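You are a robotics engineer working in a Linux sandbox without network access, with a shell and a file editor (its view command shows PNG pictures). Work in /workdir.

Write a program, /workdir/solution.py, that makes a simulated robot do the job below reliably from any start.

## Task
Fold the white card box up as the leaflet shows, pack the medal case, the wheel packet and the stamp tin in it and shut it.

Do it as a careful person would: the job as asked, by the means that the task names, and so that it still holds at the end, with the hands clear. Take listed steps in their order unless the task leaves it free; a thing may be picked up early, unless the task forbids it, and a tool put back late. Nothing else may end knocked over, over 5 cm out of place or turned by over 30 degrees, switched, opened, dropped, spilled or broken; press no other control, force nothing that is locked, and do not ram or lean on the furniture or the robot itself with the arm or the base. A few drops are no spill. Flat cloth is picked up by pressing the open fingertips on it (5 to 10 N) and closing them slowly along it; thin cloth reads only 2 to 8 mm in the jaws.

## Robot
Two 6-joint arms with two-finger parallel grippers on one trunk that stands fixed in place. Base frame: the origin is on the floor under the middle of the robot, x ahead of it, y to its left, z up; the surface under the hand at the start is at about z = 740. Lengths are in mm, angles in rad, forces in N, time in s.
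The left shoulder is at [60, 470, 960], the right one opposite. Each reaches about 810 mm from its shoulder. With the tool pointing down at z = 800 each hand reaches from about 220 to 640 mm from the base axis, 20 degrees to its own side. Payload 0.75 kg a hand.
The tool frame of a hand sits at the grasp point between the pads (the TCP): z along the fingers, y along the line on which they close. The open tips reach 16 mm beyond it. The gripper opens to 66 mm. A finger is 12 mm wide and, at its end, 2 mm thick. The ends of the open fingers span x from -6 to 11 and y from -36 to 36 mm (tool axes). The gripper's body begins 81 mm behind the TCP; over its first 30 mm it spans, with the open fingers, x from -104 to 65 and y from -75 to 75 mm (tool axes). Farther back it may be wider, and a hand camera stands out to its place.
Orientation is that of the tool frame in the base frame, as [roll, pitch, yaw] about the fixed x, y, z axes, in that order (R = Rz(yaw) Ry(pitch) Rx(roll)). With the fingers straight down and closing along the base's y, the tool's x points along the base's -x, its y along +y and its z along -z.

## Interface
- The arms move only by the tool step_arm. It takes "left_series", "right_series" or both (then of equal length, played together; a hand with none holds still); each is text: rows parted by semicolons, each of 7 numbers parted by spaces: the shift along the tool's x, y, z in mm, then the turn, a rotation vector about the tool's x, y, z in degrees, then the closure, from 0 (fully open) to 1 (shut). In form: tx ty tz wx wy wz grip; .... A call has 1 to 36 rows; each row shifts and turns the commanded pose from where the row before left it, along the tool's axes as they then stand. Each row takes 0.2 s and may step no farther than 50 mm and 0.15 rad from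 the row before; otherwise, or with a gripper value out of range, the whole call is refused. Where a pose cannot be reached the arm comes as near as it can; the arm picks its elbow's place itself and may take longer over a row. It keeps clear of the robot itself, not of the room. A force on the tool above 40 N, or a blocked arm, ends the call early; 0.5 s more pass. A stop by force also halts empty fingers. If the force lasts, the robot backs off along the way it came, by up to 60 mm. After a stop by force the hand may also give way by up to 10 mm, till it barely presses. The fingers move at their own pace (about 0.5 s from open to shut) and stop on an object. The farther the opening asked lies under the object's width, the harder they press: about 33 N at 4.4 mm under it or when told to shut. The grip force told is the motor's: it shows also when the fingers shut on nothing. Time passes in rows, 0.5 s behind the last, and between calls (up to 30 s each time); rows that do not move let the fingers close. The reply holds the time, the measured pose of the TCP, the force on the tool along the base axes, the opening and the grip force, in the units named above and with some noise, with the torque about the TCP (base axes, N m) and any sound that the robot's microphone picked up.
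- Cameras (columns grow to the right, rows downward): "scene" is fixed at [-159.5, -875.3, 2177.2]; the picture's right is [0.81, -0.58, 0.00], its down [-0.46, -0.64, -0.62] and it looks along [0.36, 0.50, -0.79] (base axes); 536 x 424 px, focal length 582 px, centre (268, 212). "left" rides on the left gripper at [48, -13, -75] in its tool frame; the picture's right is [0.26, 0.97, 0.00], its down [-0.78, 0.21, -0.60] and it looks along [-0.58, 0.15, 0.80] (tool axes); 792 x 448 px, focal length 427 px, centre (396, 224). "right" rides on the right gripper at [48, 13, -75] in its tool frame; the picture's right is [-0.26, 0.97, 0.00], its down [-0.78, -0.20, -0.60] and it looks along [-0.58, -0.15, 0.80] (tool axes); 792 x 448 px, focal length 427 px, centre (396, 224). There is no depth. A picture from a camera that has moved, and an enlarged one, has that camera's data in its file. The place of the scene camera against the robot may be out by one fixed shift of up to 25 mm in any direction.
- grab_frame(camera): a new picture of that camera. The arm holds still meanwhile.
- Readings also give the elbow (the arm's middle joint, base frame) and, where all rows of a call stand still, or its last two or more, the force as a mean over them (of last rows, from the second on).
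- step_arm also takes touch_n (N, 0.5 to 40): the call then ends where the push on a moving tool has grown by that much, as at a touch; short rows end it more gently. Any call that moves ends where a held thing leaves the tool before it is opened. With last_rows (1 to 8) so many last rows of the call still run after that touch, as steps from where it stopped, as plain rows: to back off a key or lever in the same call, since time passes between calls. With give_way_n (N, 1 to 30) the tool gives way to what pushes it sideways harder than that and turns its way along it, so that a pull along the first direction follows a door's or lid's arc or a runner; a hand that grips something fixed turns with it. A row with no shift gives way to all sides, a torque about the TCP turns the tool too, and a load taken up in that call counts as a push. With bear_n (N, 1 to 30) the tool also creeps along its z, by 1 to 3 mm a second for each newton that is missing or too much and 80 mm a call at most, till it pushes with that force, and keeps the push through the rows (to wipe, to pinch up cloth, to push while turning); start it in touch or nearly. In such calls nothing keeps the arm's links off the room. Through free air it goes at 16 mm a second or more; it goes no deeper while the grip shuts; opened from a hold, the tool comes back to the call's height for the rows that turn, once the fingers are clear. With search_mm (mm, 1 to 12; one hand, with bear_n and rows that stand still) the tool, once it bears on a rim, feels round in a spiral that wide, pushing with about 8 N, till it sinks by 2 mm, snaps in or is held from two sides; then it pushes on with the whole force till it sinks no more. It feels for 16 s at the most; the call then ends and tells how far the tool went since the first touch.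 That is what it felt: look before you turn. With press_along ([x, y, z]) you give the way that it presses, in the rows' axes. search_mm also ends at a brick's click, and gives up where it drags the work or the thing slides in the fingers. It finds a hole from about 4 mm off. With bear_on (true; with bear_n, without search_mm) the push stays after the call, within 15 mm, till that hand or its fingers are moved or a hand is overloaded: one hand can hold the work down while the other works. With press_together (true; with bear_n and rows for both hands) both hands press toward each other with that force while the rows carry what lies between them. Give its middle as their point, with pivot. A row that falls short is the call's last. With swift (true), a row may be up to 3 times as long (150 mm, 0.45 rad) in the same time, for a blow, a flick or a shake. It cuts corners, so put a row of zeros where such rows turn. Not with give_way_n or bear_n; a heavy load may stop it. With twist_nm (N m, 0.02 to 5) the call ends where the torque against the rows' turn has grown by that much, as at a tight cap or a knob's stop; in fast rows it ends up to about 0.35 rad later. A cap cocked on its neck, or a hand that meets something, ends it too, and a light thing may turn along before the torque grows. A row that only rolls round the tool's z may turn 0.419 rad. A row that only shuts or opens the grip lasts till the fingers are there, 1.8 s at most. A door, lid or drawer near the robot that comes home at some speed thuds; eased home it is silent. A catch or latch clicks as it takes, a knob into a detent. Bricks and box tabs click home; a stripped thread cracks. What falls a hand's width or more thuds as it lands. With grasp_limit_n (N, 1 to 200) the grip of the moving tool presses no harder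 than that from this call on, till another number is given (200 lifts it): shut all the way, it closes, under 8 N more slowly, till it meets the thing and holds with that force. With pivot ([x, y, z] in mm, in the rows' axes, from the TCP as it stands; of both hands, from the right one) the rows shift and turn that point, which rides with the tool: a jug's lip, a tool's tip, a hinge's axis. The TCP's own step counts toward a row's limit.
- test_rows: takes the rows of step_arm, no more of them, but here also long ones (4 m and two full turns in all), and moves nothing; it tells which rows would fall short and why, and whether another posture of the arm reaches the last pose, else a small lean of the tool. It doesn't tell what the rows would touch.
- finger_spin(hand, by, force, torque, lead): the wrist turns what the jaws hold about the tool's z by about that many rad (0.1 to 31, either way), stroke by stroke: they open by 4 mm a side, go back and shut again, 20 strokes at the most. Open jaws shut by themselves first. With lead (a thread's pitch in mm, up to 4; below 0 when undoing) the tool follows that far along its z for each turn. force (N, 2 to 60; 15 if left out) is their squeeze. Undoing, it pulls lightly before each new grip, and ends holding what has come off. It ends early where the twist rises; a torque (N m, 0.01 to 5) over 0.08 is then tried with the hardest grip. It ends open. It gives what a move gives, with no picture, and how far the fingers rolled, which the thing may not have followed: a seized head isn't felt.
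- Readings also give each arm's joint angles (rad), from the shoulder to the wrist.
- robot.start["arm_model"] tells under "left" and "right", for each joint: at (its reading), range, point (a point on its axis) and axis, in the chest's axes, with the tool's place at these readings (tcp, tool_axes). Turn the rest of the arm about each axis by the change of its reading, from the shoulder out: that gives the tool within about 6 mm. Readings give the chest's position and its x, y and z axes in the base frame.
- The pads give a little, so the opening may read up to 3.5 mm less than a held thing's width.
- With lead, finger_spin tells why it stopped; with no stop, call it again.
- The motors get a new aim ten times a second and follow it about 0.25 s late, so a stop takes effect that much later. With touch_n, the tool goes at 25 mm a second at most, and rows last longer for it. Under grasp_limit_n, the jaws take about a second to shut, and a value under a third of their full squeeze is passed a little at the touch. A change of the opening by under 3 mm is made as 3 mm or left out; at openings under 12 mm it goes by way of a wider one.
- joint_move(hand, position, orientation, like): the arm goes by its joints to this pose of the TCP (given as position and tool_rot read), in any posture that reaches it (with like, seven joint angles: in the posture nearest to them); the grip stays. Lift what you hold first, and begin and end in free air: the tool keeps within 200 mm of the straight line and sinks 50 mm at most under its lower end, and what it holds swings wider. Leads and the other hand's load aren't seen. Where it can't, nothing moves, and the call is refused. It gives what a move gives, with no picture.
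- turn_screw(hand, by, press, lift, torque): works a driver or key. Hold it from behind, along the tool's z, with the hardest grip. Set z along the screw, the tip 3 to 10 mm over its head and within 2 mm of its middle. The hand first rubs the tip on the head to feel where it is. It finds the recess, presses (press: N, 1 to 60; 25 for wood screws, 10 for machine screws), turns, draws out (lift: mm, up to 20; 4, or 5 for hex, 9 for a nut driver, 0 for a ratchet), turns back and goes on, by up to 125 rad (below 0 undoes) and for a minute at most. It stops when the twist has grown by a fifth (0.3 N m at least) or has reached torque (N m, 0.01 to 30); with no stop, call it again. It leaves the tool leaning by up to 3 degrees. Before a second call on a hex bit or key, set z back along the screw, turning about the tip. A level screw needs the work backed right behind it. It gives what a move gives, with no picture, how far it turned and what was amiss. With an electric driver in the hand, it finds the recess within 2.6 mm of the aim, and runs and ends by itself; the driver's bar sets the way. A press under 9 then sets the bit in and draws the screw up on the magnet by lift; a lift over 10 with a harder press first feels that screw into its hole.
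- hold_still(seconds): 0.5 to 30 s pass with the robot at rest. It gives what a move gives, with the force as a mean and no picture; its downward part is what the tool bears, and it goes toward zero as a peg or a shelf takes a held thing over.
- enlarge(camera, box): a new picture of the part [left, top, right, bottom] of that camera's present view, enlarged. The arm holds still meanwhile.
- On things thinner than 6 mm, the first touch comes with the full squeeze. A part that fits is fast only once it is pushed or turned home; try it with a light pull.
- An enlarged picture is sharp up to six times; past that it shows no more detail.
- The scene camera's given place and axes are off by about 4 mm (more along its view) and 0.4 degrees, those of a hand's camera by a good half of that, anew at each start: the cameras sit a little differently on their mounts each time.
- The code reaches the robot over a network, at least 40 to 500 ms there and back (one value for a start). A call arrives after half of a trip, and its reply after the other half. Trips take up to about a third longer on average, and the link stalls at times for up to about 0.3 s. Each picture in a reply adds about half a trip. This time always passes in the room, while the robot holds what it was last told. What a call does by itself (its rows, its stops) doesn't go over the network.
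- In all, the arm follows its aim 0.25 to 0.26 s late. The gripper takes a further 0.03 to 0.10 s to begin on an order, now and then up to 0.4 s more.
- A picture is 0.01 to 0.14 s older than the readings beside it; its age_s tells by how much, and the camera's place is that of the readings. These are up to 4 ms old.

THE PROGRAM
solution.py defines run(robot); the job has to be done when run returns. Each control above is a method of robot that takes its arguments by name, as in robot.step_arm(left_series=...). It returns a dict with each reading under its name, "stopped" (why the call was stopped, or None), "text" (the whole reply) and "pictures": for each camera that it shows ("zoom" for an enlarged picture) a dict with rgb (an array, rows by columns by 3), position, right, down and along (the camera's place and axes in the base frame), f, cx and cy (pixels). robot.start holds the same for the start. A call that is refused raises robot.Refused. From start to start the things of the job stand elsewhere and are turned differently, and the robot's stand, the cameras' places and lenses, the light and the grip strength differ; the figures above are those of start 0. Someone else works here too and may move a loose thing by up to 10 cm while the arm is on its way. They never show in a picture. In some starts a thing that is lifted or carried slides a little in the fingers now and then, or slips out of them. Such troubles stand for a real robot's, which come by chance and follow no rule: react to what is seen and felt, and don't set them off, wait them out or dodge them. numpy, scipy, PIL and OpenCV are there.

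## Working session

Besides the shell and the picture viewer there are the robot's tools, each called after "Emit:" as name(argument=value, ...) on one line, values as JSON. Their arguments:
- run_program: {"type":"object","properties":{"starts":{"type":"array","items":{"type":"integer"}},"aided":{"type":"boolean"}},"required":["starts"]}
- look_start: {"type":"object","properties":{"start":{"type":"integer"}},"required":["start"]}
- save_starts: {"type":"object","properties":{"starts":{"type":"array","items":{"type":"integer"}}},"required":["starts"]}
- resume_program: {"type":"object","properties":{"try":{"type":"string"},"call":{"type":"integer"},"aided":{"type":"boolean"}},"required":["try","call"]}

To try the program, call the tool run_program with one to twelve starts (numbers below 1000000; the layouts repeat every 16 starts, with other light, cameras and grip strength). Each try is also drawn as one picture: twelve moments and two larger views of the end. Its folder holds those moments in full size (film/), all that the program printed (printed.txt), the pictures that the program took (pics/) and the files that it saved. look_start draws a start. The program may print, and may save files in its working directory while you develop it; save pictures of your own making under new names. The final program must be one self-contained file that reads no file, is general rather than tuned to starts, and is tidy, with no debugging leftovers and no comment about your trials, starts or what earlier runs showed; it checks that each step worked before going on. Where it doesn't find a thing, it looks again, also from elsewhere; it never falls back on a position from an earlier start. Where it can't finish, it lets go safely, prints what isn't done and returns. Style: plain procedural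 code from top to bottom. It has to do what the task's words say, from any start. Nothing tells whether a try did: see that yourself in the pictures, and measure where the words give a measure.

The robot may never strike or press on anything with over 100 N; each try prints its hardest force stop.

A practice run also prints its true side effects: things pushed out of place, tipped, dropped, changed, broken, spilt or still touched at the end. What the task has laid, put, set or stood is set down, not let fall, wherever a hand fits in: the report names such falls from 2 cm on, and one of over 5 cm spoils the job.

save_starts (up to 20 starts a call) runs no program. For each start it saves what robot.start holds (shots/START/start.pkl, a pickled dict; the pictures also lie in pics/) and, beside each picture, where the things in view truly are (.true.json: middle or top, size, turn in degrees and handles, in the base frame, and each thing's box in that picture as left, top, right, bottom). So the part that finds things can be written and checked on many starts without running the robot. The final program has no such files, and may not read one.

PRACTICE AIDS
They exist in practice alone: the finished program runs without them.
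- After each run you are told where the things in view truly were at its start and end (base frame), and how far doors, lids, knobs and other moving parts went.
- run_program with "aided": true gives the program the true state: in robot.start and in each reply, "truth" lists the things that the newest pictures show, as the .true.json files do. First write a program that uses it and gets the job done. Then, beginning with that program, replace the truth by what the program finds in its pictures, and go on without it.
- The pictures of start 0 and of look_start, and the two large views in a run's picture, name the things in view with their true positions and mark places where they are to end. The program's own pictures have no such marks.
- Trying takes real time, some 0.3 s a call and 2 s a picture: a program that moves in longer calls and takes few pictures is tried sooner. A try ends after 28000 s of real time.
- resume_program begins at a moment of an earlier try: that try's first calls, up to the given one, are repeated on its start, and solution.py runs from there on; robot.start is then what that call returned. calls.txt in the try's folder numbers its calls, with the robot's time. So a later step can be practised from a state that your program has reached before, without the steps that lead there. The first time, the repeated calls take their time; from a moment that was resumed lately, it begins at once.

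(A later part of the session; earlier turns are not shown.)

```bash
cd /workdir; awk '/^#12 /,/^#14 /' runs/077_start4/log.txt | cut -c1-150 | head -90
```

```text
#12 crease the front wall t=1015 
    1020 l[3 356 121] e[0 0 -2] 39.8 |
    1022 l[3 337 88] e[-1 0 -1] 39.8 |
    1024 l[2 291 68] e[1 -1 -1] 39.8 |
    1025 l[2 291 68] e[1 -1 -2] 1.8 |
    1027 l[-23 256 68] e[2 1 1] 1.8 | dx=-22 dy=-33
    1028 l[3 291 68] e[2 0 1] 39.8 | dx=1 dy=2
    1030 l[2 360 98] e[0 0 1] 39.8 |
    1035 l[-44 272 251] e[-2 0 2] 65.9 |
    1036 r[-44 -192 251] e[1 0 2] 66.1 |
  > x=386 y=-83 unseen be+
 [c6 from 16, 8 plans 38s]
    1040 l[-1 192 110] e[-3 1 0] 55.8 | dy=-0
    1042 l[-1 192 60] e[-1 -1 0] 55.8 |
    1047 l[-1 192 3] e[0 2 0] 55.6 | l=16 b=-2 T=15
    1048 r[-44 -192 251] e[0 -2 1] 66.1 |
  > be+=93 l=16 T=15 unseen fe+ fe- f
    1054 r[2 -217 124] e[2 0 0] 59.9 |
    1055 r[2 -198 93] e[4 0 1] 59.9 |
    1058 r[2 -122 69] e[0 -2 0] 59.9 |
    1059 r[3 -122 69] e[1 -1 -2] 2.2 | i=0 t=2
    1063 l[-1 191 113] e[-2 0 1] 55.8 | l=21
    1066 r[2 -130 9] e[-1 -1 1] 2.2 | i=5 t=46 f=7 b=-0 T=0 dx=-1
    1071 l[-1 106 111] e[-3 0 -3] 55.8 |
    1074 l[-1 106 15] e[0 1 -1] 55.8 |
    1076 l[-1 106 4] e[0 0 -1] 55.6 |
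    1080 r[2 -128 8] e[-1 -1 -2] 2.2 | i=7 t=119 f=1
    1106 l[-1 106 4] e[1 0 -1] 55.6 |
    1110 r[2 -100 47] e[0 -3 0] 2.2 | i=-1 t=69 f=60
    1133 r[3 -120 31] e[-1 -2 0] 2.2 | t=71 f=31
    1133 l[-1 106 4] e[1 0 -1] 55.6 |
    1135 r[3 -120 31] e[-1 -2 -1] 30.1 |
    1138 r[2 -104 105] e[-3 -3 -2] 30.1 |
    1142 l[-1 106 114] e[-2 0 0] 55.8 |
    1148 l[-44 272 251] e[0 0 1] 65.9 |
    1152 r[-44 -192 251] e[-3 0 -3] 66.1 |
  > f=30 t=71 l=22 T=0 unseen be+
#13 lock the front wall t=1153 
 [c4]
    1156 l[4 101 114] e[-4 0 -2] 55.8 |
    1159 l[4 101 18] e[-3 -1 1] 55.8 |
    1161 l[4 101 7] e[-2 -1 -1] 55.6 | dx=1
    1166 r[3 -128 109] e[-3 -1 -1] 66.1 |
    1169 r[3 -98 39] e[-1 -1 -1] 66.1 | f=26
    1171 r[4 -91 47] e[1 0 0] 66.1 | f=32
    1172 r[4 -88 52] e[0 0 0] 66.1 | b=3 f=34
    1173 r[4 -83 56] e[1 0 -1] 66.1 | T=2
    1174 r[3 -77 60] e[-1 1 1] 66.1 | b=7 f=37 T=4
    1175 r[4 -71 62] e[-2 0 1] 66.1 | b=9
    1176 r[4 -66 61] e[1 0 1] 66.1 | T=6
    1178 r[3 -62 59] e[-1 0 -1] 66.1 |
    1179 r[3 -63 53] e[-3 3 0] 66.1 | f=34
    1180 r[3 -64 45] e[-3 4 0] 54.4 |
    1181 r[3 -63 41] e[-2 1 0] 51.5 |
    1182 r[4 -62 37] e[-1 0 1] 48.6 | f=42
    1184 r[4 -63 32] e[1 -1 1] 42.8 | f=46
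    1186 r[4 -65 27] e[1 -2 0] 37.6 | f=55
    1187 r[4 -67 24] e[2 -2 0] 33.1 | f=62 t=68
    1188 r[3 -67 24] e[1 -2 0] 28.1 | f=65 t=59
    1191 r[3 -75 20] e[-1 -4 -2] 26.5 | f=68 b=6 t=61 T=4
    1193 r[4 -79 17] e[-1 -4 -2] 29.9 | f=78 b=3 T=0
    1194 r[3 -79 17] e[-1 -3 -2] 2.9 | f=97 b=0 t=25 i=-6 fe-=127 fe+=142 s+=79 s-=75
    1196 r[3 -77 17] e[-1 -6 -2] 2.0 | f=88 t=12 fe+=92 fe-=96
    1197 r[3 -75 20] e[0 -3 1] 28.3 | f=75 b=2 t=35 i=-1
    1199 r[4 -79 17] e[0 -6 -3] 28.3 | f=78
    1200 r[4 -79 17] e[0 -3 -1] 2.7 | f=97 t=19 i=-3 fe+=136 fe-=124 s+=77 s-=73
    1203 r[3 -77 17] e[0 -6 -2] 2.0 | f=88 b=-0 t=10 fe+=92 fe-=96
    1204 r[3 -75 20] e[0 -3 -1] 28.4 | f=75 t=32 i=-1
    1206 r[4 -79 17] e[0 -5 -4] 28.4 | f=79
    1206 r[4 -79 17] e[0 -3 -2] 2.5 | f=97 t=18 i=-3 fe+=131 fe-=120 dy=-2
    1209 r[3 -77 17] e[0 -6 -3] 2.0 | f=89 t=9 fe+=92 fe-=96 s-=71
    1210 r[3 -75 20] e[-1 -4 -2] 28.1 | f=74 t=30 i=-1
    1213 r[4 -75 100] e[-2 -1 -1] 34.0 | t=37 f=65
    1217 l[4 101 117] e[-2 -1 -1] 55.8 | f=54
    1219 l[-44 272 251] e[3 -1 -1] 65.9 |
    1223 r[-44 -192 251] e[-2 1 0] 66.1 |
  > s+=76 s-=71 f=54 t=38 unseen be+
 [c4]
    1227 l[4 101 114] e[1 0 -3] 55.8 | dy=-0
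    1230 l[4 101 18] e[1 -1 -1] 55.8 |
    1232 l[4 101 7] e[-1 2 -1] 55.8 |
    1237 r[3 -120 123] e[-1 1 0] 66.1 |
    1241 r[3 -90 53] e[-1 0 1] 66.1 | f=51
    1242 r[3 -83 56] e[2 1 2] 66.1 | f=56
    1243 r[3 -77 60] e[0 -1 0] 66.1 | f=61
    1244 r[4 -71 62] e[0 0 0] 66.1 | f=73
    1245 r[3 -66 61] e[1 0 0] 66.1 | f=83
    1246 r[3 -62 59] e[0 -1 -1] 66.1 | f=85
    1248 r[3 -63 53] e[0 0 3] 66.1 | t=34 f=87
    1249 r[3 -64 45] e[4 -9 2] 58.0 | i=4 t=66 f=64
```

```bash
cd /workdir; for s in 1 7 10 12; do echo == $s; awk '/^#13 /,/^#14 /' runs/077_start$s/log.txt | cut -c1-150 | head -28; done
```

```text
== 1
#13 lock the front wall t=1601 
 [c3]
    1606 l[4 101 114] e[-1 3 0] 55.9 |
    1609 l[4 101 18] e[-2 0 2] 55.9 |
    1612 l[4 101 7] e[-2 0 0] 55.9 | dy=-2
    1617 r[4 -127 112] e[-2 2 -1] 65.9 |
    1622 r[4 -97 42] e[-1 2 0] 65.9 | f=31
    1623 r[3 -91 47] e[2 -1 -2] 65.9 | f=35
    1625 r[4 -88 52] e[1 0 0] 65.9 | b=2 f=38
    1627 r[4 -83 56] e[0 -1 0] 65.9 | b=4 T=3
    1628 r[4 -77 60] e[-1 1 0] 65.9 | b=7 f=42
    1630 r[4 -71 62] e[-1 -1 -1] 65.9 | b=8 T=5
    1632 r[3 -66 61] e[1 -1 1] 65.9 | b=10
    1633 r[4 -62 59] e[1 0 1] 65.9 | f=38 T=7
    1634 r[3 -63 53] e[-2 4 0] 65.9 |
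    1636 r[4 -64 45] e[-3 5 0] 54.0 |
    1638 r[4 -63 41] e[-2 2 0] 51.1 |
    1640 r[3 -62 37] e[-2 0 1] 48.1 | f=44
    1642 r[3 -63 32] e[0 -3 -1] 42.5 | f=48
    1643 r[3 -65 27] e[1 -3 -2] 37.4 | f=58 T=6
   !stop t=1646 stopped in row 3 (right hand): the held thing left the tool; the commanded pose is now the measured one
    1648 r[3 -67 24] e[2 -3 1] 32.2 | f=64 t=61
    1649 r[3 -67 24] e[2 -3 1] 28.5 | f=66 t=58
    1653 r[4 -75 20] e[2 0 7] 25.9 | f=70 t=54
    1655 r[3 -79 17] e[4 -1 5] 29.2 | f=81 b=6 t=59 T=4
    1657 r[4 -79 17] e[4 -5 4] 3.0 | f=96 b=2 t=24 i=-5 fe+=128 fe-=123 s-=77 T=0
    1660 r[3 -77 17] e[4 -8 4] 1.9 | f=88 t=13 fe+=93 fe-=94
    1661 r[4 -75 20] e[3 -2 7] 28.1 | f=78 t=35 i=-1 T=2 dx=2
== 7
#13 lock the front wall t=1130 
 [c3]
    1138 r[0 106 110] e[0 0 4] 55.9 |
    1142 r[0 106 14] e[1 0 2] 55.9 |
    1144 r[0 106 3] e[2 1 -1] 55.9 |
    1149 l[-3 -127 113] e[3 2 0] 65.9 | dx=0
    1154 l[-3 -97 43] e[2 0 1] 65.9 | i=7 t=67 f=31
    1156 l[-3 -88 52] e[-1 -1 -1] 65.9 | f=38
    1157 l[-3 -83 56] e[0 0 0] 65.9 | b=4 f=41 T=2
    1159 l[-4 -77 60] e[-1 -1 0] 65.9 | b=6
    1160 l[-4 -71 62] e[1 0 -1] 65.9 | b=8 f=44 T=5
    1161 l[-3 -66 61] e[-1 0 1] 65.9 | b=10 dy=1
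    1162 l[-4 -62 59] e[-1 -1 -1] 65.9 |
    1164 l[-4 -63 53] e[2 4 0] 65.9 | f=38
    1165 l[-4 -64 45] e[4 6 0] 53.7 | T=6
    1167 l[-3 -63 41] e[4 3 0] 50.8 |
    1169 l[-3 -62 37] e[2 2 0] 47.8 | f=44
    1171 l[-3 -63 32] e[1 -1 -1] 42.1 | f=49
    1173 l[-4 -65 27] e[1 -2 -1] 36.7 | f=56
    1175 l[-3 -67 24] e[1 -1 -1] 32.4 | f=64 b=8 t=59
    1176 l[-3 -67 24] e[1 -3 -1] 24.6 | f=68 t=46 i=4
    1180 l[-3 -75 20] e[1 -4 -3] 28.9 | f=65 b=6 t=55 i=6 T=4
    1182 l[-4 -79 17] e[3 -4 -6] 28.9 | f=77 b=2 T=0
    1183 l[-4 -79 17] e[3 -2 -4] 3.0 | f=96 b=0 t=20 i=-0 fe-=126 fe+=142 s-=76 s+=80
    1186 l[-4 -77 17] e[3 -5 -4] 1.9 | f=88 t=8 fe-=91 fe+=96
    1187 l[-3 -75 20] e[3 -2 -1] 28.6 | f=74 b=2 t=30 i=5
    1189 l[-4 -79 17] e[3 -6 -6] 28.6 | f=77 b=0
    1190 l[-4 -79 17] e[3 -2 -4] 2.7 | f=97 t=13 i=0 fe-=122 fe+=134 l=22 s-=74 s+=77
== 10
#13 lock the front wall t=1176 
    1181 l[2 358 116] e[3 2 1] 39.8 | dx=0
    1183 l[2 339 83] e[4 2 1] 39.8 |
    1185 l[2 293 64] e[-2 2 -1] 39.8 |
    1186 l[3 293 64] e[-2 2 -1] 1.8 |
    1188 l[24 330 64] e[-3 -2 -2] 1.8 | fl=2 dx=19 dy=33
    1189 l[2 293 64] e[-3 -2 -2] 39.8 | dx=-2 dy=-3
    1191 l[3 362 93] e[-1 0 -1] 39.8 |
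    1196 l[-44 272 251] e[-1 2 -2] 65.8 |
    1197 r[-44 -192 251] e[-1 -3 -6] 66.0 |
  > x=382 y=-17 unseen be+
 [c6 from inf, 3 plans 36s]
    1205 l[0 106 110] e[-4 2 -3] 55.8 | dx=-0 dy=-0
    1208 l[0 106 14] e[-3 1 0] 55.8 |
    1210 l[0 106 3] e[-1 1 0] 55.5 |
    1215 r[3 -128 109] e[-4 -1 -4] 66.0 |
    1219 r[4 -98 39] e[-2 -3 -5] 66.0 | f=27
    1221 r[3 -91 47] e[0 -1 0] 66.0 | f=33
    1222 r[4 -88 52] e[0 0 0] 66.0 | b=3 f=35 T=2
    1223 r[3 -83 56] e[0 0 0] 66.0 | b=5
    1224 r[4 -77 60] e[0 0 1] 66.0 | b=7 f=37 T=5
    1225 r[3 -71 62] e[0 1 1] 66.0 | b=10
    1226 r[3 -66 61] e[-1 0 -1] 66.0 | T=6
    1228 r[4 -62 59] e[-1 0 0] 66.0 |
    1229 r[3 -63 53] e[-2 3 1] 66.0 | f=34
    1230 r[4 -64 45] e[-3 2 1] 54.0 |
    1231 r[4 -63 41] e[-3 1 0] 51.1 |
    1233 r[4 -62 37] e[-2 1 0] 48.4 | f=42
== 12
#13 lock the front wall t=1134 
 [c6]
    1141 l[0 106 110] e[3 0 1] 55.9 | dx=-0
    1144 l[0 106 14] e[1 0 2] 55.9 |
    1147 l[0 106 3] e[-1 0 -1] 55.9 |
    1151 r[4 -128 109] e[-5 0 -3] 65.9 |
    1156 r[4 -98 39] e[-4 -1 -4] 65.9 | f=26
    1157 r[4 -91 47] e[0 0 1] 65.9 | f=32
    1158 r[3 -88 52] e[0 -1 1] 65.9 | b=3 f=33 T=2
    1159 r[3 -83 56] e[0 1 0] 65.9 | b=5 f=35
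    1160 r[4 -77 60] e[-1 0 0] 65.9 | b=6 T=4
    1162 r[3 -71 62] e[-1 0 0] 65.9 | b=8 f=37 dy=-0
    1163 r[3 -66 61] e[1 0 0] 65.9 | T=6
    1164 r[3 -62 59] e[0 0 0] 65.9 | b=10 f=35
    1165 r[4 -63 53] e[-2 2 0] 65.9 | f=33
    1166 r[3 -64 45] e[-3 3 1] 53.7 |
    1168 r[4 -63 41] e[-2 0 0] 50.8 | f=34
    1169 r[4 -62 37] e[-2 -1 0] 48.1 | f=40
    1171 r[4 -63 32] e[0 -2 -1] 42.7 | f=47
    1172 r[4 -65 27] e[1 -2 -1] 37.5 | f=56
   !stop t=1174 stopped in row 3 (right hand): the held thing left the tool; the commanded pose is now the measured one
    1175 r[3 -67 24] e[2 2 2] 31.6 | f=66 t=59
    1176 r[3 -67 24] e[2 2 2] 28.1 | t=56 l=22
    1180 r[3 -75 20] e[3 4 4] 27.8 | f=69 b=9 t=59 dx=1
    1182 r[3 -79 17] e[3 4 2] 30.8 | f=81 b=5 t=57 T=3 dy=1
    1182 r[3 -79 17] e[4 1 2] 3.0 | f=96 b=1 t=24 i=-6 fe+=141 fe-=126 s+=81 s-=77 T=0
    1185 r[3 -77 17] e[4 -2 0] 1.9 | f=89 t=13 fe+=94 fe-=97
    1186 r[3 -75 20] e[4 4 6] 28.6 | f=77 b=3 t=36 i=-1 T=2
```

```bash
cd /workdir; ls dev | head -80
```

```text
L.py
a_base.py
b_model.py
c_vision.py
cal3.py
carve.py
d_motion.py
dbg.py
dry.py
e_box.py
f_fold.py
mk.sh
old
ortho.py
sheet.py
stiff.py
t.py
x1.py
x2.py
x3.py
x4.py
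x_lib.py
```

```bash
cd /workdir; cat tool/diag.py; cat tool/dry.py; cat tool/ed.py; grep -n "hold\|press" dev/x_lib.py | head -20; tail -12 runs/077_start14/brief.txt
```

```text
from lib import *
import pickle
np.set_printoptions(precision=2,suppress=True,linewidth=200)
def why(hand,pose,shapes,other=None):
    q=inverse(hand,*pose[:2])
    if q is None: return '--'
    body=balls(hand,q,pose[2]); t=tightness(body,shapes,other); s='%.0f'%strain(q)
    if t>.5:
        w='?'
        if tightness(body,[],None)>=t-.01: w='table' if abs(12-(body[:-20,2]-body[:-20,3]-TABLE).min()-t)<.01 else 'room'
        elif tightness(body,shapes,None)<t-.01: w='other'
        else:
            R,o=box_frame(state['box']); g=np.min([gaps((body[:,:3]-o)@R,Q,tt,PANEL_LOW,PANEL_HIGH)-body[:,3:]+np.where(np.arange(len(body))[:,None]<len(body)-20,-8,np.where(sh,2,99)) for Q,tt,sh in shapes],0); i,j=np.unravel_index(g.argmin(),g.shape); w='%s#%d'%(NAMES[j],i)
        s+='+%.0f(%s)'%(2*t,w)
    return s
def course(hand,grip,co): print(grip,*[why(hand,pinch_pose(grip,f),[card_shape(f,NAMES)]) for f in stages(co,45)],sep='  ')
"""dry.py LAYOUT...: kinematic run of solution.py (built with dbg) with an ideal card"""
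import sys,runpy,numpy as np,json,pickle,os,glob
from scipy.spatial.transform import Rotation as Ro
os.makedirs('/tmp/dry',exist_ok=True); os.chdir('/tmp/dry')
for lay in sys.argv[1:]:
    g=runpy.run_path('/workdir/solution.py'); G=g['run'].__globals__; state=G['state']; G['DBG'].update(cheat=True,echo=True)
    start=pickle.load(open('/workdir/shots/%s/start.pkl'%lay,'rb'))
    class Fake:
        class Refused(Exception): pass
        def __init__(s):
            s.start=start; s.t=0; s.calls=s.pics=0; s.pose={h:[np.array(start[h+'_position']),Ro.from_euler('xyz',start[h+'_tool_rot']).as_matrix(),66] for h in('left','right')}; s.held=1.7; s.first=True
        def rep(s):
            r={'clock':s.t,'stopped':None,'text':''}; s.calls+=1
            for h,(p,R,o) in s.pose.items():
                if h in state['aim']: q=state['aim'][h]
                else: q=G['inverse'](h,p,R,strict=False)
                r.update({h+'_position':list(p),h+'_tool_rot':list(Ro.from_matrix(R).as_euler('xyz')),h+'_opening':max(o,s.held),h+'_joint angles':list(np.insert(G['inverse'](h,p,R,like=q,strict=False),2,0))})
            return r
        def hold_still(s,seconds): s.t+=seconds; return s.rep()
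        def joint_move(s,**k): return s.rep()
        def step_arm(s,**k):
            for h in('left','right'):
                if h+'_series' in k:
                    rows=np.array([[float(v) for v in r.split()] for r in k[h+'_series'].split(';')])
                    assert len(rows)<=36 and np.linalg.norm(rows[:,:3],axis=1).max()<=50 and np.radians(np.linalg.norm(rows[:,3:6],axis=1)).max()<=.15,('refused',np.abs(rows).max(0))
                    q=s.aims[h]; s.pose[h]=[*G['forward'](h,q-G['joint_error'](q,state['errors'][h])),66*(1-rows[-1,6])]
            s.t+=.2*len(rows)+.5
            return s.rep()
        def grab_frame(s,camera,box=None):
            s.pics+=1
            p=start['pictures'][camera] if s.first else {'rgb':np.zeros((20,20,3),'u1'),'position':[0,0,2000],'right':[1,0,0],'down':[0,-1,0],'along':[0,0,-1],'f':500,'cx':10,'cy':10}
            return {'pictures':{camera:p,'zoom':p}}
        enlarge=grab_frame
    F=Fake(); F.aims={}
    def rows_for(hand,path,f=G['rows_for']): F.aims[hand]=path[-1][0]; return f(hand,path)
    G['rows_for']=rows_for
    def survey():
        saved=[f for f in glob.glob('/workdir/runs/*/state_1.pkl') if int(f.split('start')[1].split('/')[0])%16==int(lay)]
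        if saved:
            d=pickle.load(open(sorted(saved)[-1],'rb')); state.update({k:d[k] for k in('box','goods','leaflet','table','way','lid hand','front hand')}); state['wheel side']=1; F.first=False; return
        T={t['name']:t for f in glob.glob('/workdir/shots/%s/pics/*.true.json'%lay) for t in json.load(open(f))['things']}
        b=T['white card box']; state['box']=np.array([*b['centre'][:2],np.radians(b['yaw'])])
        for k,n in enumerate(G['GOODS']): t=T.get(n,{'centre':[400+60*k,-500+1000*(k==0)],'yaw':0}); state['goods'][n]=np.array([*t['centre'][:2],740,np.radians(t['yaw'])])
        views=[G['take_view']('scene')]; F.first=False
        state['leaflet']=G['find_leaflet'](views); gr=G['table_grid'](4.)[::5,::5].reshape(-1,3)-[0,0,3]; state['table']=gr[(gr[:,0]>330)&(gr[:,0]<700)&(abs(gr[:,1]-state["box"][1])<600)]
        state['wheel side']=1; state['way']=np.sign(np.cos(state['box'][2])); state['lid hand'],state['front hand']=G['HANDS'][::int(state['way'])]
        print('leaflet',[l[1] for l in state['leaflet']])
    if 'STATE' in G: F.first=False; F.start={}
    else: G['survey']=survey
    G['seek_good']=lambda *a,**k:None; G['find_good']=lambda *a,**k:(None,0)
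    def held(name,w):
        f=G[name]
        def h(*a):
            keep=F.held; F.held=w(*a)
            try: return f(*a)
            finally: F.held=keep
        G[name]=h
    held('move_good',lambda n,goal:(print(' (%s->%s)'%(n,goal[:2].round()),end=''),G['GOODS'][n][1]-1)[1]); held('tuck_front',lambda k:8.5); held('carry_box',lambda k:1.7)
    print('=== layout',lay); g['run'](F); print('calls',F.calls,'pics',F.pics)
import glob
def sub(a,b,n=1):
    fs=[f for f in sorted(glob.glob('/workdir/src/*.py')) if a in open(f).read()]
    assert fs and (n==0 or sum(open(f).read().count(a) for f in fs)==n),(a[:60],[(f,open(f).read().count(a)) for f in fs])
    for f in fs: s=open(f).read(); open(f,'w').write(s.replace(a,b))
def fn(text,after=None):
    """replace the function of that name (or insert after another); a bare name deletes it"""
    import re
    text=text.strip('\n'); name=re.match(r'(?:def )?(\w+)',text).group(1); key=after or name
    for f in sorted(glob.glob('/workdir/src/*.py')):
        s=open(f).read(); m=re.search(r'^def %s\(.*?(?=\n\n\n|\n*\Z)'%key,s,re.S|re.M)
        if m:
            if after: s=s[:m.end()]+'\n\n\n'+text+s[m.end():]
            elif text==name: s=s[:m.start()]+s[m.end():].lstrip('\n')
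            else: s=s[:m.start()]+text+s[m.end():]
            open(f,'w').write(s.rstrip('\n')+'\n'); return
    raise KeyError(key)
5:    hold=lambda z=3,f=0,fx=NO_PUSH: hold_pose(grip,z,fx-f*UP)
8:    go(H,hold(100)); go(P,arc(a0-12,0,80))
9:    both(6,**{H:[hold(10)],P:[arc(a0-12,0,20)]}); trim(H,P)
10:    both(3,**{H:[hold(),hold(3,Hf)],P:[arc(a0-12)]}); a=a0
17:    both(6,**{H:[hold(),hold(100)],P:[arc(low,0,80)]})
21:def front_hold(H,P):
23:    cost,grip,_=choose_hold(H,[(0,vec(0,y,0)) for y in(40,60)],standing(state['folds']),sw); state['grip']=grip
24:def hold(z=3,f=0,fx=0): return hold_pose(state['grip'],z,-fx*Y-f*UP)
35:    front_hold(H,P)
36:    go(H,hold(90)); go(P,flat(10,70))
37:    both(6,**{H:[hold(12)],P:[flat(10,12)]}); trim(H,P)
38:    both(3,**{H:[hold(),hold(3,Hf)],P:[flat(10,0),flat(10,0,0,9)]}); o='  dn %s'%err(P)
39:    both(3,**{H:[hold(3,Hf,6)],P:[flat(0,0,12,7)]}); o+=' in %s'%err(P)
40:    both(3,**{H:[hold(3,Hf,N*.5)],P:[flat(0,0,N,4),flat(0,0,N,0)]}); o+=' un %s'%err(P)
42:    both(3,**{H:[hold(3,Hf)],P:[arc(a,0,0),flat(-20,50),flat(6,40),flat(6,4)]})
53:    both(3,**{H:[hold(3,Hf,6)],P:[low(-131,1.4,45,66,12,-6)]}); o+=' in %s %s'%(err(P),ff(*W))
57:def press_ears(P='right'):
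95:    both(3,**{H:[hold(3,Hf,6)],P:[low(-131,1.4,45,66,12,-6)]}); o+=' in %s %s'%(err(P),ff(*W))
103:    both(3,**{H:[hold(3,Hf,6)],P:[low(-131,1.4,45,66,12,-6)]}); o+=' in %s %s'%(err(P),ff(*W))
106:    both(4,**{H:[hold(3,Hf,2)],P:[arc(68,L,0,0),arc(50,L+3,0,0),low(-135,35,45,66),low(-130,22,50,66)]}); print(log(),err(P)); trim(P); save('b')
  (stamp tin off [ 1. -2. -7.])  (medal case off [-5. -5. -2.])#1 clear_way t=176    !t=191 right hand out of reach, approached as far as the arm can: row 16 (row 16: the arm would meet the robot's body
Trying to put the stamp tin aside: an arm fell short of its aim.
  > x=439 y=-120 yaw=22 unseen fe+ f
  File "solution.py", line 1813, in insist
    if done():
       ~~~~^^
  File "solution.py", line 1327, in <lambda>
    lambda: way_gaps(good_corners(name, state['goods'][name]), goal).min() > 12, 2, False, None)
                                        ~~~~~~~~~~~~~~^^^^^^
KeyError: 'stamp tin'

end t=212 real 287
```

```bash
cd /workdir; W=260 tool/br.sh 077 1 3 7 10 | grep -v '^$' | grep -vE '^#(3|4|5|6|7|8|9|10|11|14|15|16|20) [^!T]*(T=[0-9]+[^!T]*)*$'
```

```text
=== 1
 (stamp tin off [ 3. -2. -4.])
#1 clear_way t=230 (wheel packet off [ 2. 4. -0.])
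#2 lift the lid off the table t=302 > x=524 y=20 yaw=5 > x=409 y=-25 [c4 from inf] !stop t=406 row 4 (left hand): F 41 N Trying to lift the lid off the table: row 4 (left hand): F 41 N > [c6] !stop t=465 row 4 (left hand): F 40 N Trying to lift the lid off the
#9 fold the ears in t=1175 [c7] !stop t=1203 row 28 (left hand): F 40 N Trying to fold the ears in: row 28 (left hand): F 40 N > s-=81 x=410 y=-56 [c9] > s-=78 be-=100
#12 crease the front wall t=1443 > x=387 y=-83 [c7 from 16] > be+=95 l=15 T=13 > f=34 t=68 l=22 T=0
#13 lock the front wall t=1601 [c3] !stop t=1646 row 3 (right hand): the held thing left the tool > s+=76 s-=73 f=54 t=38 x=390 y=-86 [c3] !stop t=1761 row 6 (right hand): the held thing left the tool > s+=79 b=-0
#17 fold the wings in t=2024 [c4] > l=6 w+=88
#18 fold the wings in t=2098 [c3] > w-=94
#19 raise the back wall t=2170 > x=386 y=54 yaw=-12 [c8 from inf] > b=39 l=13 fl=51 y=57
#21 pack the wheel packet t=2315 (wheel packet off [-12. -2. 2.])
#22 pack the stamp tin t=2406 
#23 pack the medal case t=2450 (medal case off [-6. -1. -4.]) (medal case off [-3. -2. -1.]) > fe-=90 be-=97
#24 shut the lid t=2504 > s+=82 s-=82 fe+=88 t=48 b=7 l=90 fl=63 x=430 y=-183<run_path>.Failure: could not shut the lidend t=2590 real 4160
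=== 3
 (wheel packet off [-4. 1. -0.]) (stamp tin off [3. 1. 5.])
#1 clear_way t=212 (medal case off [-4. -3. 1.])
#2 lift the lid off the table t=271 [c2] > l=32 x=440 y=-100 yaw=-5
#12 crease the front wall t=1026 > x=386 y=-84 [c6 from 17] > be+=93 l=16 T=15 > f=35 t=65 i=7 l=22 T=0
#13 lock the front wall t=1169 [c4] !stop t=1211 row 3 (right hand): the held thing left the tool > s+=76 s-=72 f=55 t=30 x=390 y=-80 [c3] !stop t=1280 row 4 (right hand): F 40 N Trying to lock the front wall: row 4 (right hand): F 40 N > s+=66 s-=66 f=60 i=10
#17 fold the wings in t=1520 [c4] > l=7 w+=92 x=410 y=-12
#18 fold the wings in t=1588 [c3] > w-=94
#19 raise the back wall t=1656 > x=382 y=55 yaw=-12 [c8 from inf] > b=38 l=16 fl=51
#21 pack the wheel packet t=1792 (wheel packet off [ -5. -12. -27.]) (wheel packet off [ 17. -11. 1.]) (wheel packet off [ 18. -11. 1.])
#22 pack the stamp tin t=1850 
#23 pack the medal case t=1891 (medal case off [-1. -1. -3.]) > fe-=91
#24 shut the lid t=1939 !stop t=1964 row 11 (left hand): the arm was blocked (hand on something outside)Trying to shut the lid: row 11 (left hand): the arm was blocked (hand on something outside) > fe-=95 f=64 b=12 l=13 fl=63 x=514 y=-70 yaw=-12<run_path>.Fail
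=== 7
 (stamp tin off [10. 2. 1.]) (medal case off [5. 3. 1.])
#1 clear_way t=165 (wheel packet off [3. 7. 0.]) (wheel packet off [-3. 1. 0.])
#2 lift the lid off the table t=197 [c9] > l=32 x=416 yaw=-165
#12 crease the front wall t=980 > x=410 y=85 [c6 from 14] > be-=94 l=16 T=15 > f=36 t=64 i=5 l=22 T=0
#13 lock the front wall t=1130 [c3] > s+=76 s-=72 f=54 t=33 x=407 y=82 yaw=180 [c3] !stop t=1282 row 2 (left hand): F 40 N Trying to lock the front wall: row 2 (left hand): F 40 N > s+=82 s-=83 fe+=88 fe-=88 f=61 t=41 i=8 x=411
#17 fold the wings in t=1511 [c2] > l=5 w+=98
#18 fold the wings in t=1582 [c3] > w-=91
#19 raise the back wall t=1652 > x=428 y=11 yaw=-155 [c16 from inf] > b=36 l=15 fl=52 [c38 from 38]
#20 pack the wheel packet t=1765 (wheel packet off [ -6. -6. -13.]) (wheel packet off [-9. -8. 1.])Trying to pack the wheel packet: the wheel packet is out of reach. > Trying to pack the wheel packet: the wheel packet is out of reach. > Trying to pack the whee
=== 10
 (stamp tin off [3. 1. 3.]) (medal case off [-3. 4. 0.])
#1 clear_way t=132 (wheel packet off [ 3. -0. 1.])
#2 lift the lid off the table t=176 [c3] > l=31 x=334 y=-176 yaw=9
#10 set the side walls upright t=891 [c6]Trying to set the side walls upright: the left hand cannot reach [546. -1. 755.]. > s+=83 x=386 y=-10
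#12 crease the front wall t=1037 > x=360 y=-47 [c6 from inf] > be+=93 l=16 T=15 > f=30 t=69 l=22 T=0 x=357
#13 lock the front wall t=1176 > x=382 y=-17 [c6 from inf] !stop t=1237 row 3 (right hand): the held thing left the tool !stop t=1243 row 3 (right hand): the held thing left the tool > s+=75 s-=71 f=54 t=37 x=386 [c5] !stop t=1345 row 11 (right hand): the held
#17 fold the wings in t=1593 [c3] > l=18 [c3] > l=5 w+=91
#18 fold the wings in t=1728 [c4] > w-=90
#19 raise the back wall t=1793 > y=53 [c8 from inf] > b=38 l=15 fl=50 y=55
#21 pack the wheel packet t=1916 
#22 pack the stamp tin t=1973 
#23 pack the medal case t=2012 > 
#24 shut the lid t=2057 > s+=78 s-=76 fe+=93 fe-=98 f=63 i=4 b=10 l=90 fl=62 x=384 y=-177 yaw=-8<run_path>.Failure: could not shut the lidend t=2133 real 3746
```

```bash
cd /workdir; awk '/^#17 /,/^#19 /' runs/077_start12/log.txt | cut -c1-150 | grep -v ' 251\]' | head -46; echo; awk '/^#17 /,/^#18 /' runs/077_start4/log.txt | cut -c1-150 | head -12;  awk '/^#2 /,/^#3 /' runs/077_start1/log.txt | cut -c1-170 | grep -B7 -A1 stop | head -30; grep -B5 -A1 'stop t=1203' runs/077_start1/log.txt | cut -c1-170
```

```text
#17 fold the wings in t=1526 
 [c4]
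    1532 r[-2 1 110] e[1 -1 0] 55.9 |
    1535 r[-2 1 14] e[-1 -3 -4] 55.9 |
    1537 r[-2 1 3] e[0 0 0] 55.9 |
    1539 l[156 231 137] e[3 -1 3] 0.0 |
    1542 l[156 231 77] e[3 -1 6] 0.0 |
    1553 l[56 236 41] e[-3 -1 -4] 0.0 | w+=66 l=17 b=1
    1587 l[125 209 166] e[0 -2 0] 0.0 | b=3
    1591 r[-2 1 113] e[1 1 4] 55.9 |
  > b=4 l=20 unseen be+
 [c3]
    1602 r[4 8 112] e[1 0 4] 55.9 |
    1605 r[4 8 16] e[2 2 3] 55.9 |
    1608 r[4 8 5] e[-1 0 0] 55.9 |
    1611 l[120 227 137] e[1 -2 -2] 0.0 |
    1614 l[120 227 77] e[0 -3 -2] 0.0 |
    1621 l[56 239 28] e[-6 -2 -6] 0.0 | l=10 b=0
    1654 l[109 221 149] e[0 2 1] 0.0 | b=2 w+=60
    1658 r[4 8 115] e[-1 1 2] 55.9 |
  > l=15 w+=60 unseen be+
#18 fold the wings in t=1665 
 [c2]
    1669 r[8 4 112] e[-1 0 0] 55.9 |
    1672 r[8 4 16] e[0 1 1] 55.9 |
    1674 r[8 4 5] e[-1 1 0] 55.9 |
    1677 l[-133 212 105] e[3 1 3] 0.0 |
    1679 l[-133 212 45] e[2 1 3] 0.0 |
    1688 l[-56 214 23] e[0 -3 0] 0.0 | w-=145 l=0 b=-0
    1720 l[-112 205 128] e[0 -1 0] 0.0 | b=2 w-=87
    1724 r[8 4 115] e[-1 0 -1] 55.9 |
  > l=5 w-=87 unseen be+
 [c2]
    1734 r[4 8 112] e[0 -2 -1] 55.9 |
    1737 r[4 8 16] e[2 0 -1] 55.9 |
    1739 r[4 8 5] e[0 -1 0] 55.9 |
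    1742 l[-101 235 124] e[1 -1 2] 0.0 |
    1744 l[-101 235 64] e[0 -1 -1] 0.0 |
    1750 l[-55 239 21] e[5 0 3] 0.0 | w-=147 l=-0 b=0
    1782 l[-104 236 122] e[0 0 0] 0.0 | b=2 w-=87
    1786 r[4 8 115] e[-1 0 -1] 55.9 |
  > unseen be+
#19 raise the back wall t=1792 

#17 fold the wings in t=1503 
 [c4]
    1507 r[7 4 114] e[0 -1 0] 55.8 |
    1510 r[7 4 18] e[1 -1 2] 55.8 |
    1512 r[7 4 7] e[0 1 0] 56.0 |
    1515 l[147 215 98] e[-1 2 -3] 0.0 |
    1517 l[147 215 38] e[0 1 -1] 0.0 |
    1527 l[56 215 15] e[0 -1 3] 0.0 | w+=155 l=0
    1560 l[118 202 129] e[-1 -2 2] 0.0 | w+=93
    1564 r[7 4 117] e[-1 3 -1] 55.8 | f=54
    1566 l[-44 272 251] e[-1 0 3] 65.9 | l=7
    1570 r[-44 -192 251] e[1 3 -2] 65.9 |
 [c4 from inf, 5 plans 119s]
    385 l[-95 266 92] e[2 -3 3] 30.0 | dy=0
    388 l[-95 266 14] e[1 -3 1] 30.0 |
    396 r[-33 110 111] e[1 1 1] 55.9 |
    399 r[-33 110 15] e[1 1 0] 55.9 |
    402 r[-33 110 4] e[0 2 0] 55.9 |
    404 l[-95 266 2] e[-1 -1 0] 30.0 |
   !stop t=406 stopped in row 4 (left hand): the force on the tool passed its limit at 41 N (the readings are from after the 
    406 l[-94 260 2] e[0 0 0] 34.4 r[-33 111 5] e[0 0 0] 55.9 |
Trying to lift the lid off the table: stopped in row 4 (left hand): the force on the tool passed its limit at 41 N (the readings are from after the stop); the commanded p
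    407 l[-94 260 2] e[0 0 1] 55.9 |
--
 [c6]
    443 l[-95 266 92] e[1 0 1] 30.0 |
    446 l[-95 266 14] e[-1 1 1] 30.0 |
    454 r[-33 110 111] e[0 0 -1] 55.9 |
    458 r[-33 110 15] e[-2 0 -1] 55.9 |
    461 r[-33 110 4] e[0 2 1] 56.2 | dx=0
    463 l[-95 266 2] e[0 0 0] 30.0 |
   !stop t=465 stopped in row 4 (left hand): the force on the tool passed its limit at 40 N (the readings are from after the 
    465 l[-91 258 2] e[0 0 0] 32.9 r[-33 111 5] e[0 0 0] 55.9 |
Trying to lift the lid off the table: stopped in row 4 (left hand): the force on the tool passed its limit at 40 N (the readings are from after the stop); the commanded p
    466 l[-91 258 2] e[-2 3 1] 55.1 |
--
 [c4]
    503 l[-95 266 92] e[1 -1 1] 30.0 |
    506 l[-95 266 14] e[0 0 2] 30.0 |
    514 r[-33 110 111] e[-1 0 -2] 55.9 |
    517 r[-33 110 15] e[0 1 -1] 55.9 |
    520 r[-33 110 4] e[0 1 0] 55.9 |
    1184 r[40 -43 110] e[1 0 2] 55.9 |
    1188 r[40 -43 14] e[-1 2 3] 55.9 |
    1190 r[40 -43 3] e[-1 0 0] 55.9 |
    1194 l[-152 107 79] e[3 -2 5] 0.0 |
    1197 l[-152 107 19] e[4 -5 4] 0.0 |
   !stop t=1203 stopped in row 28 (left hand): the force on the tool passed its limit at 40 N (the readings are from after the
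    1203 l[-136 117 5] e[0 0 0] 0.0 | be-=4
```

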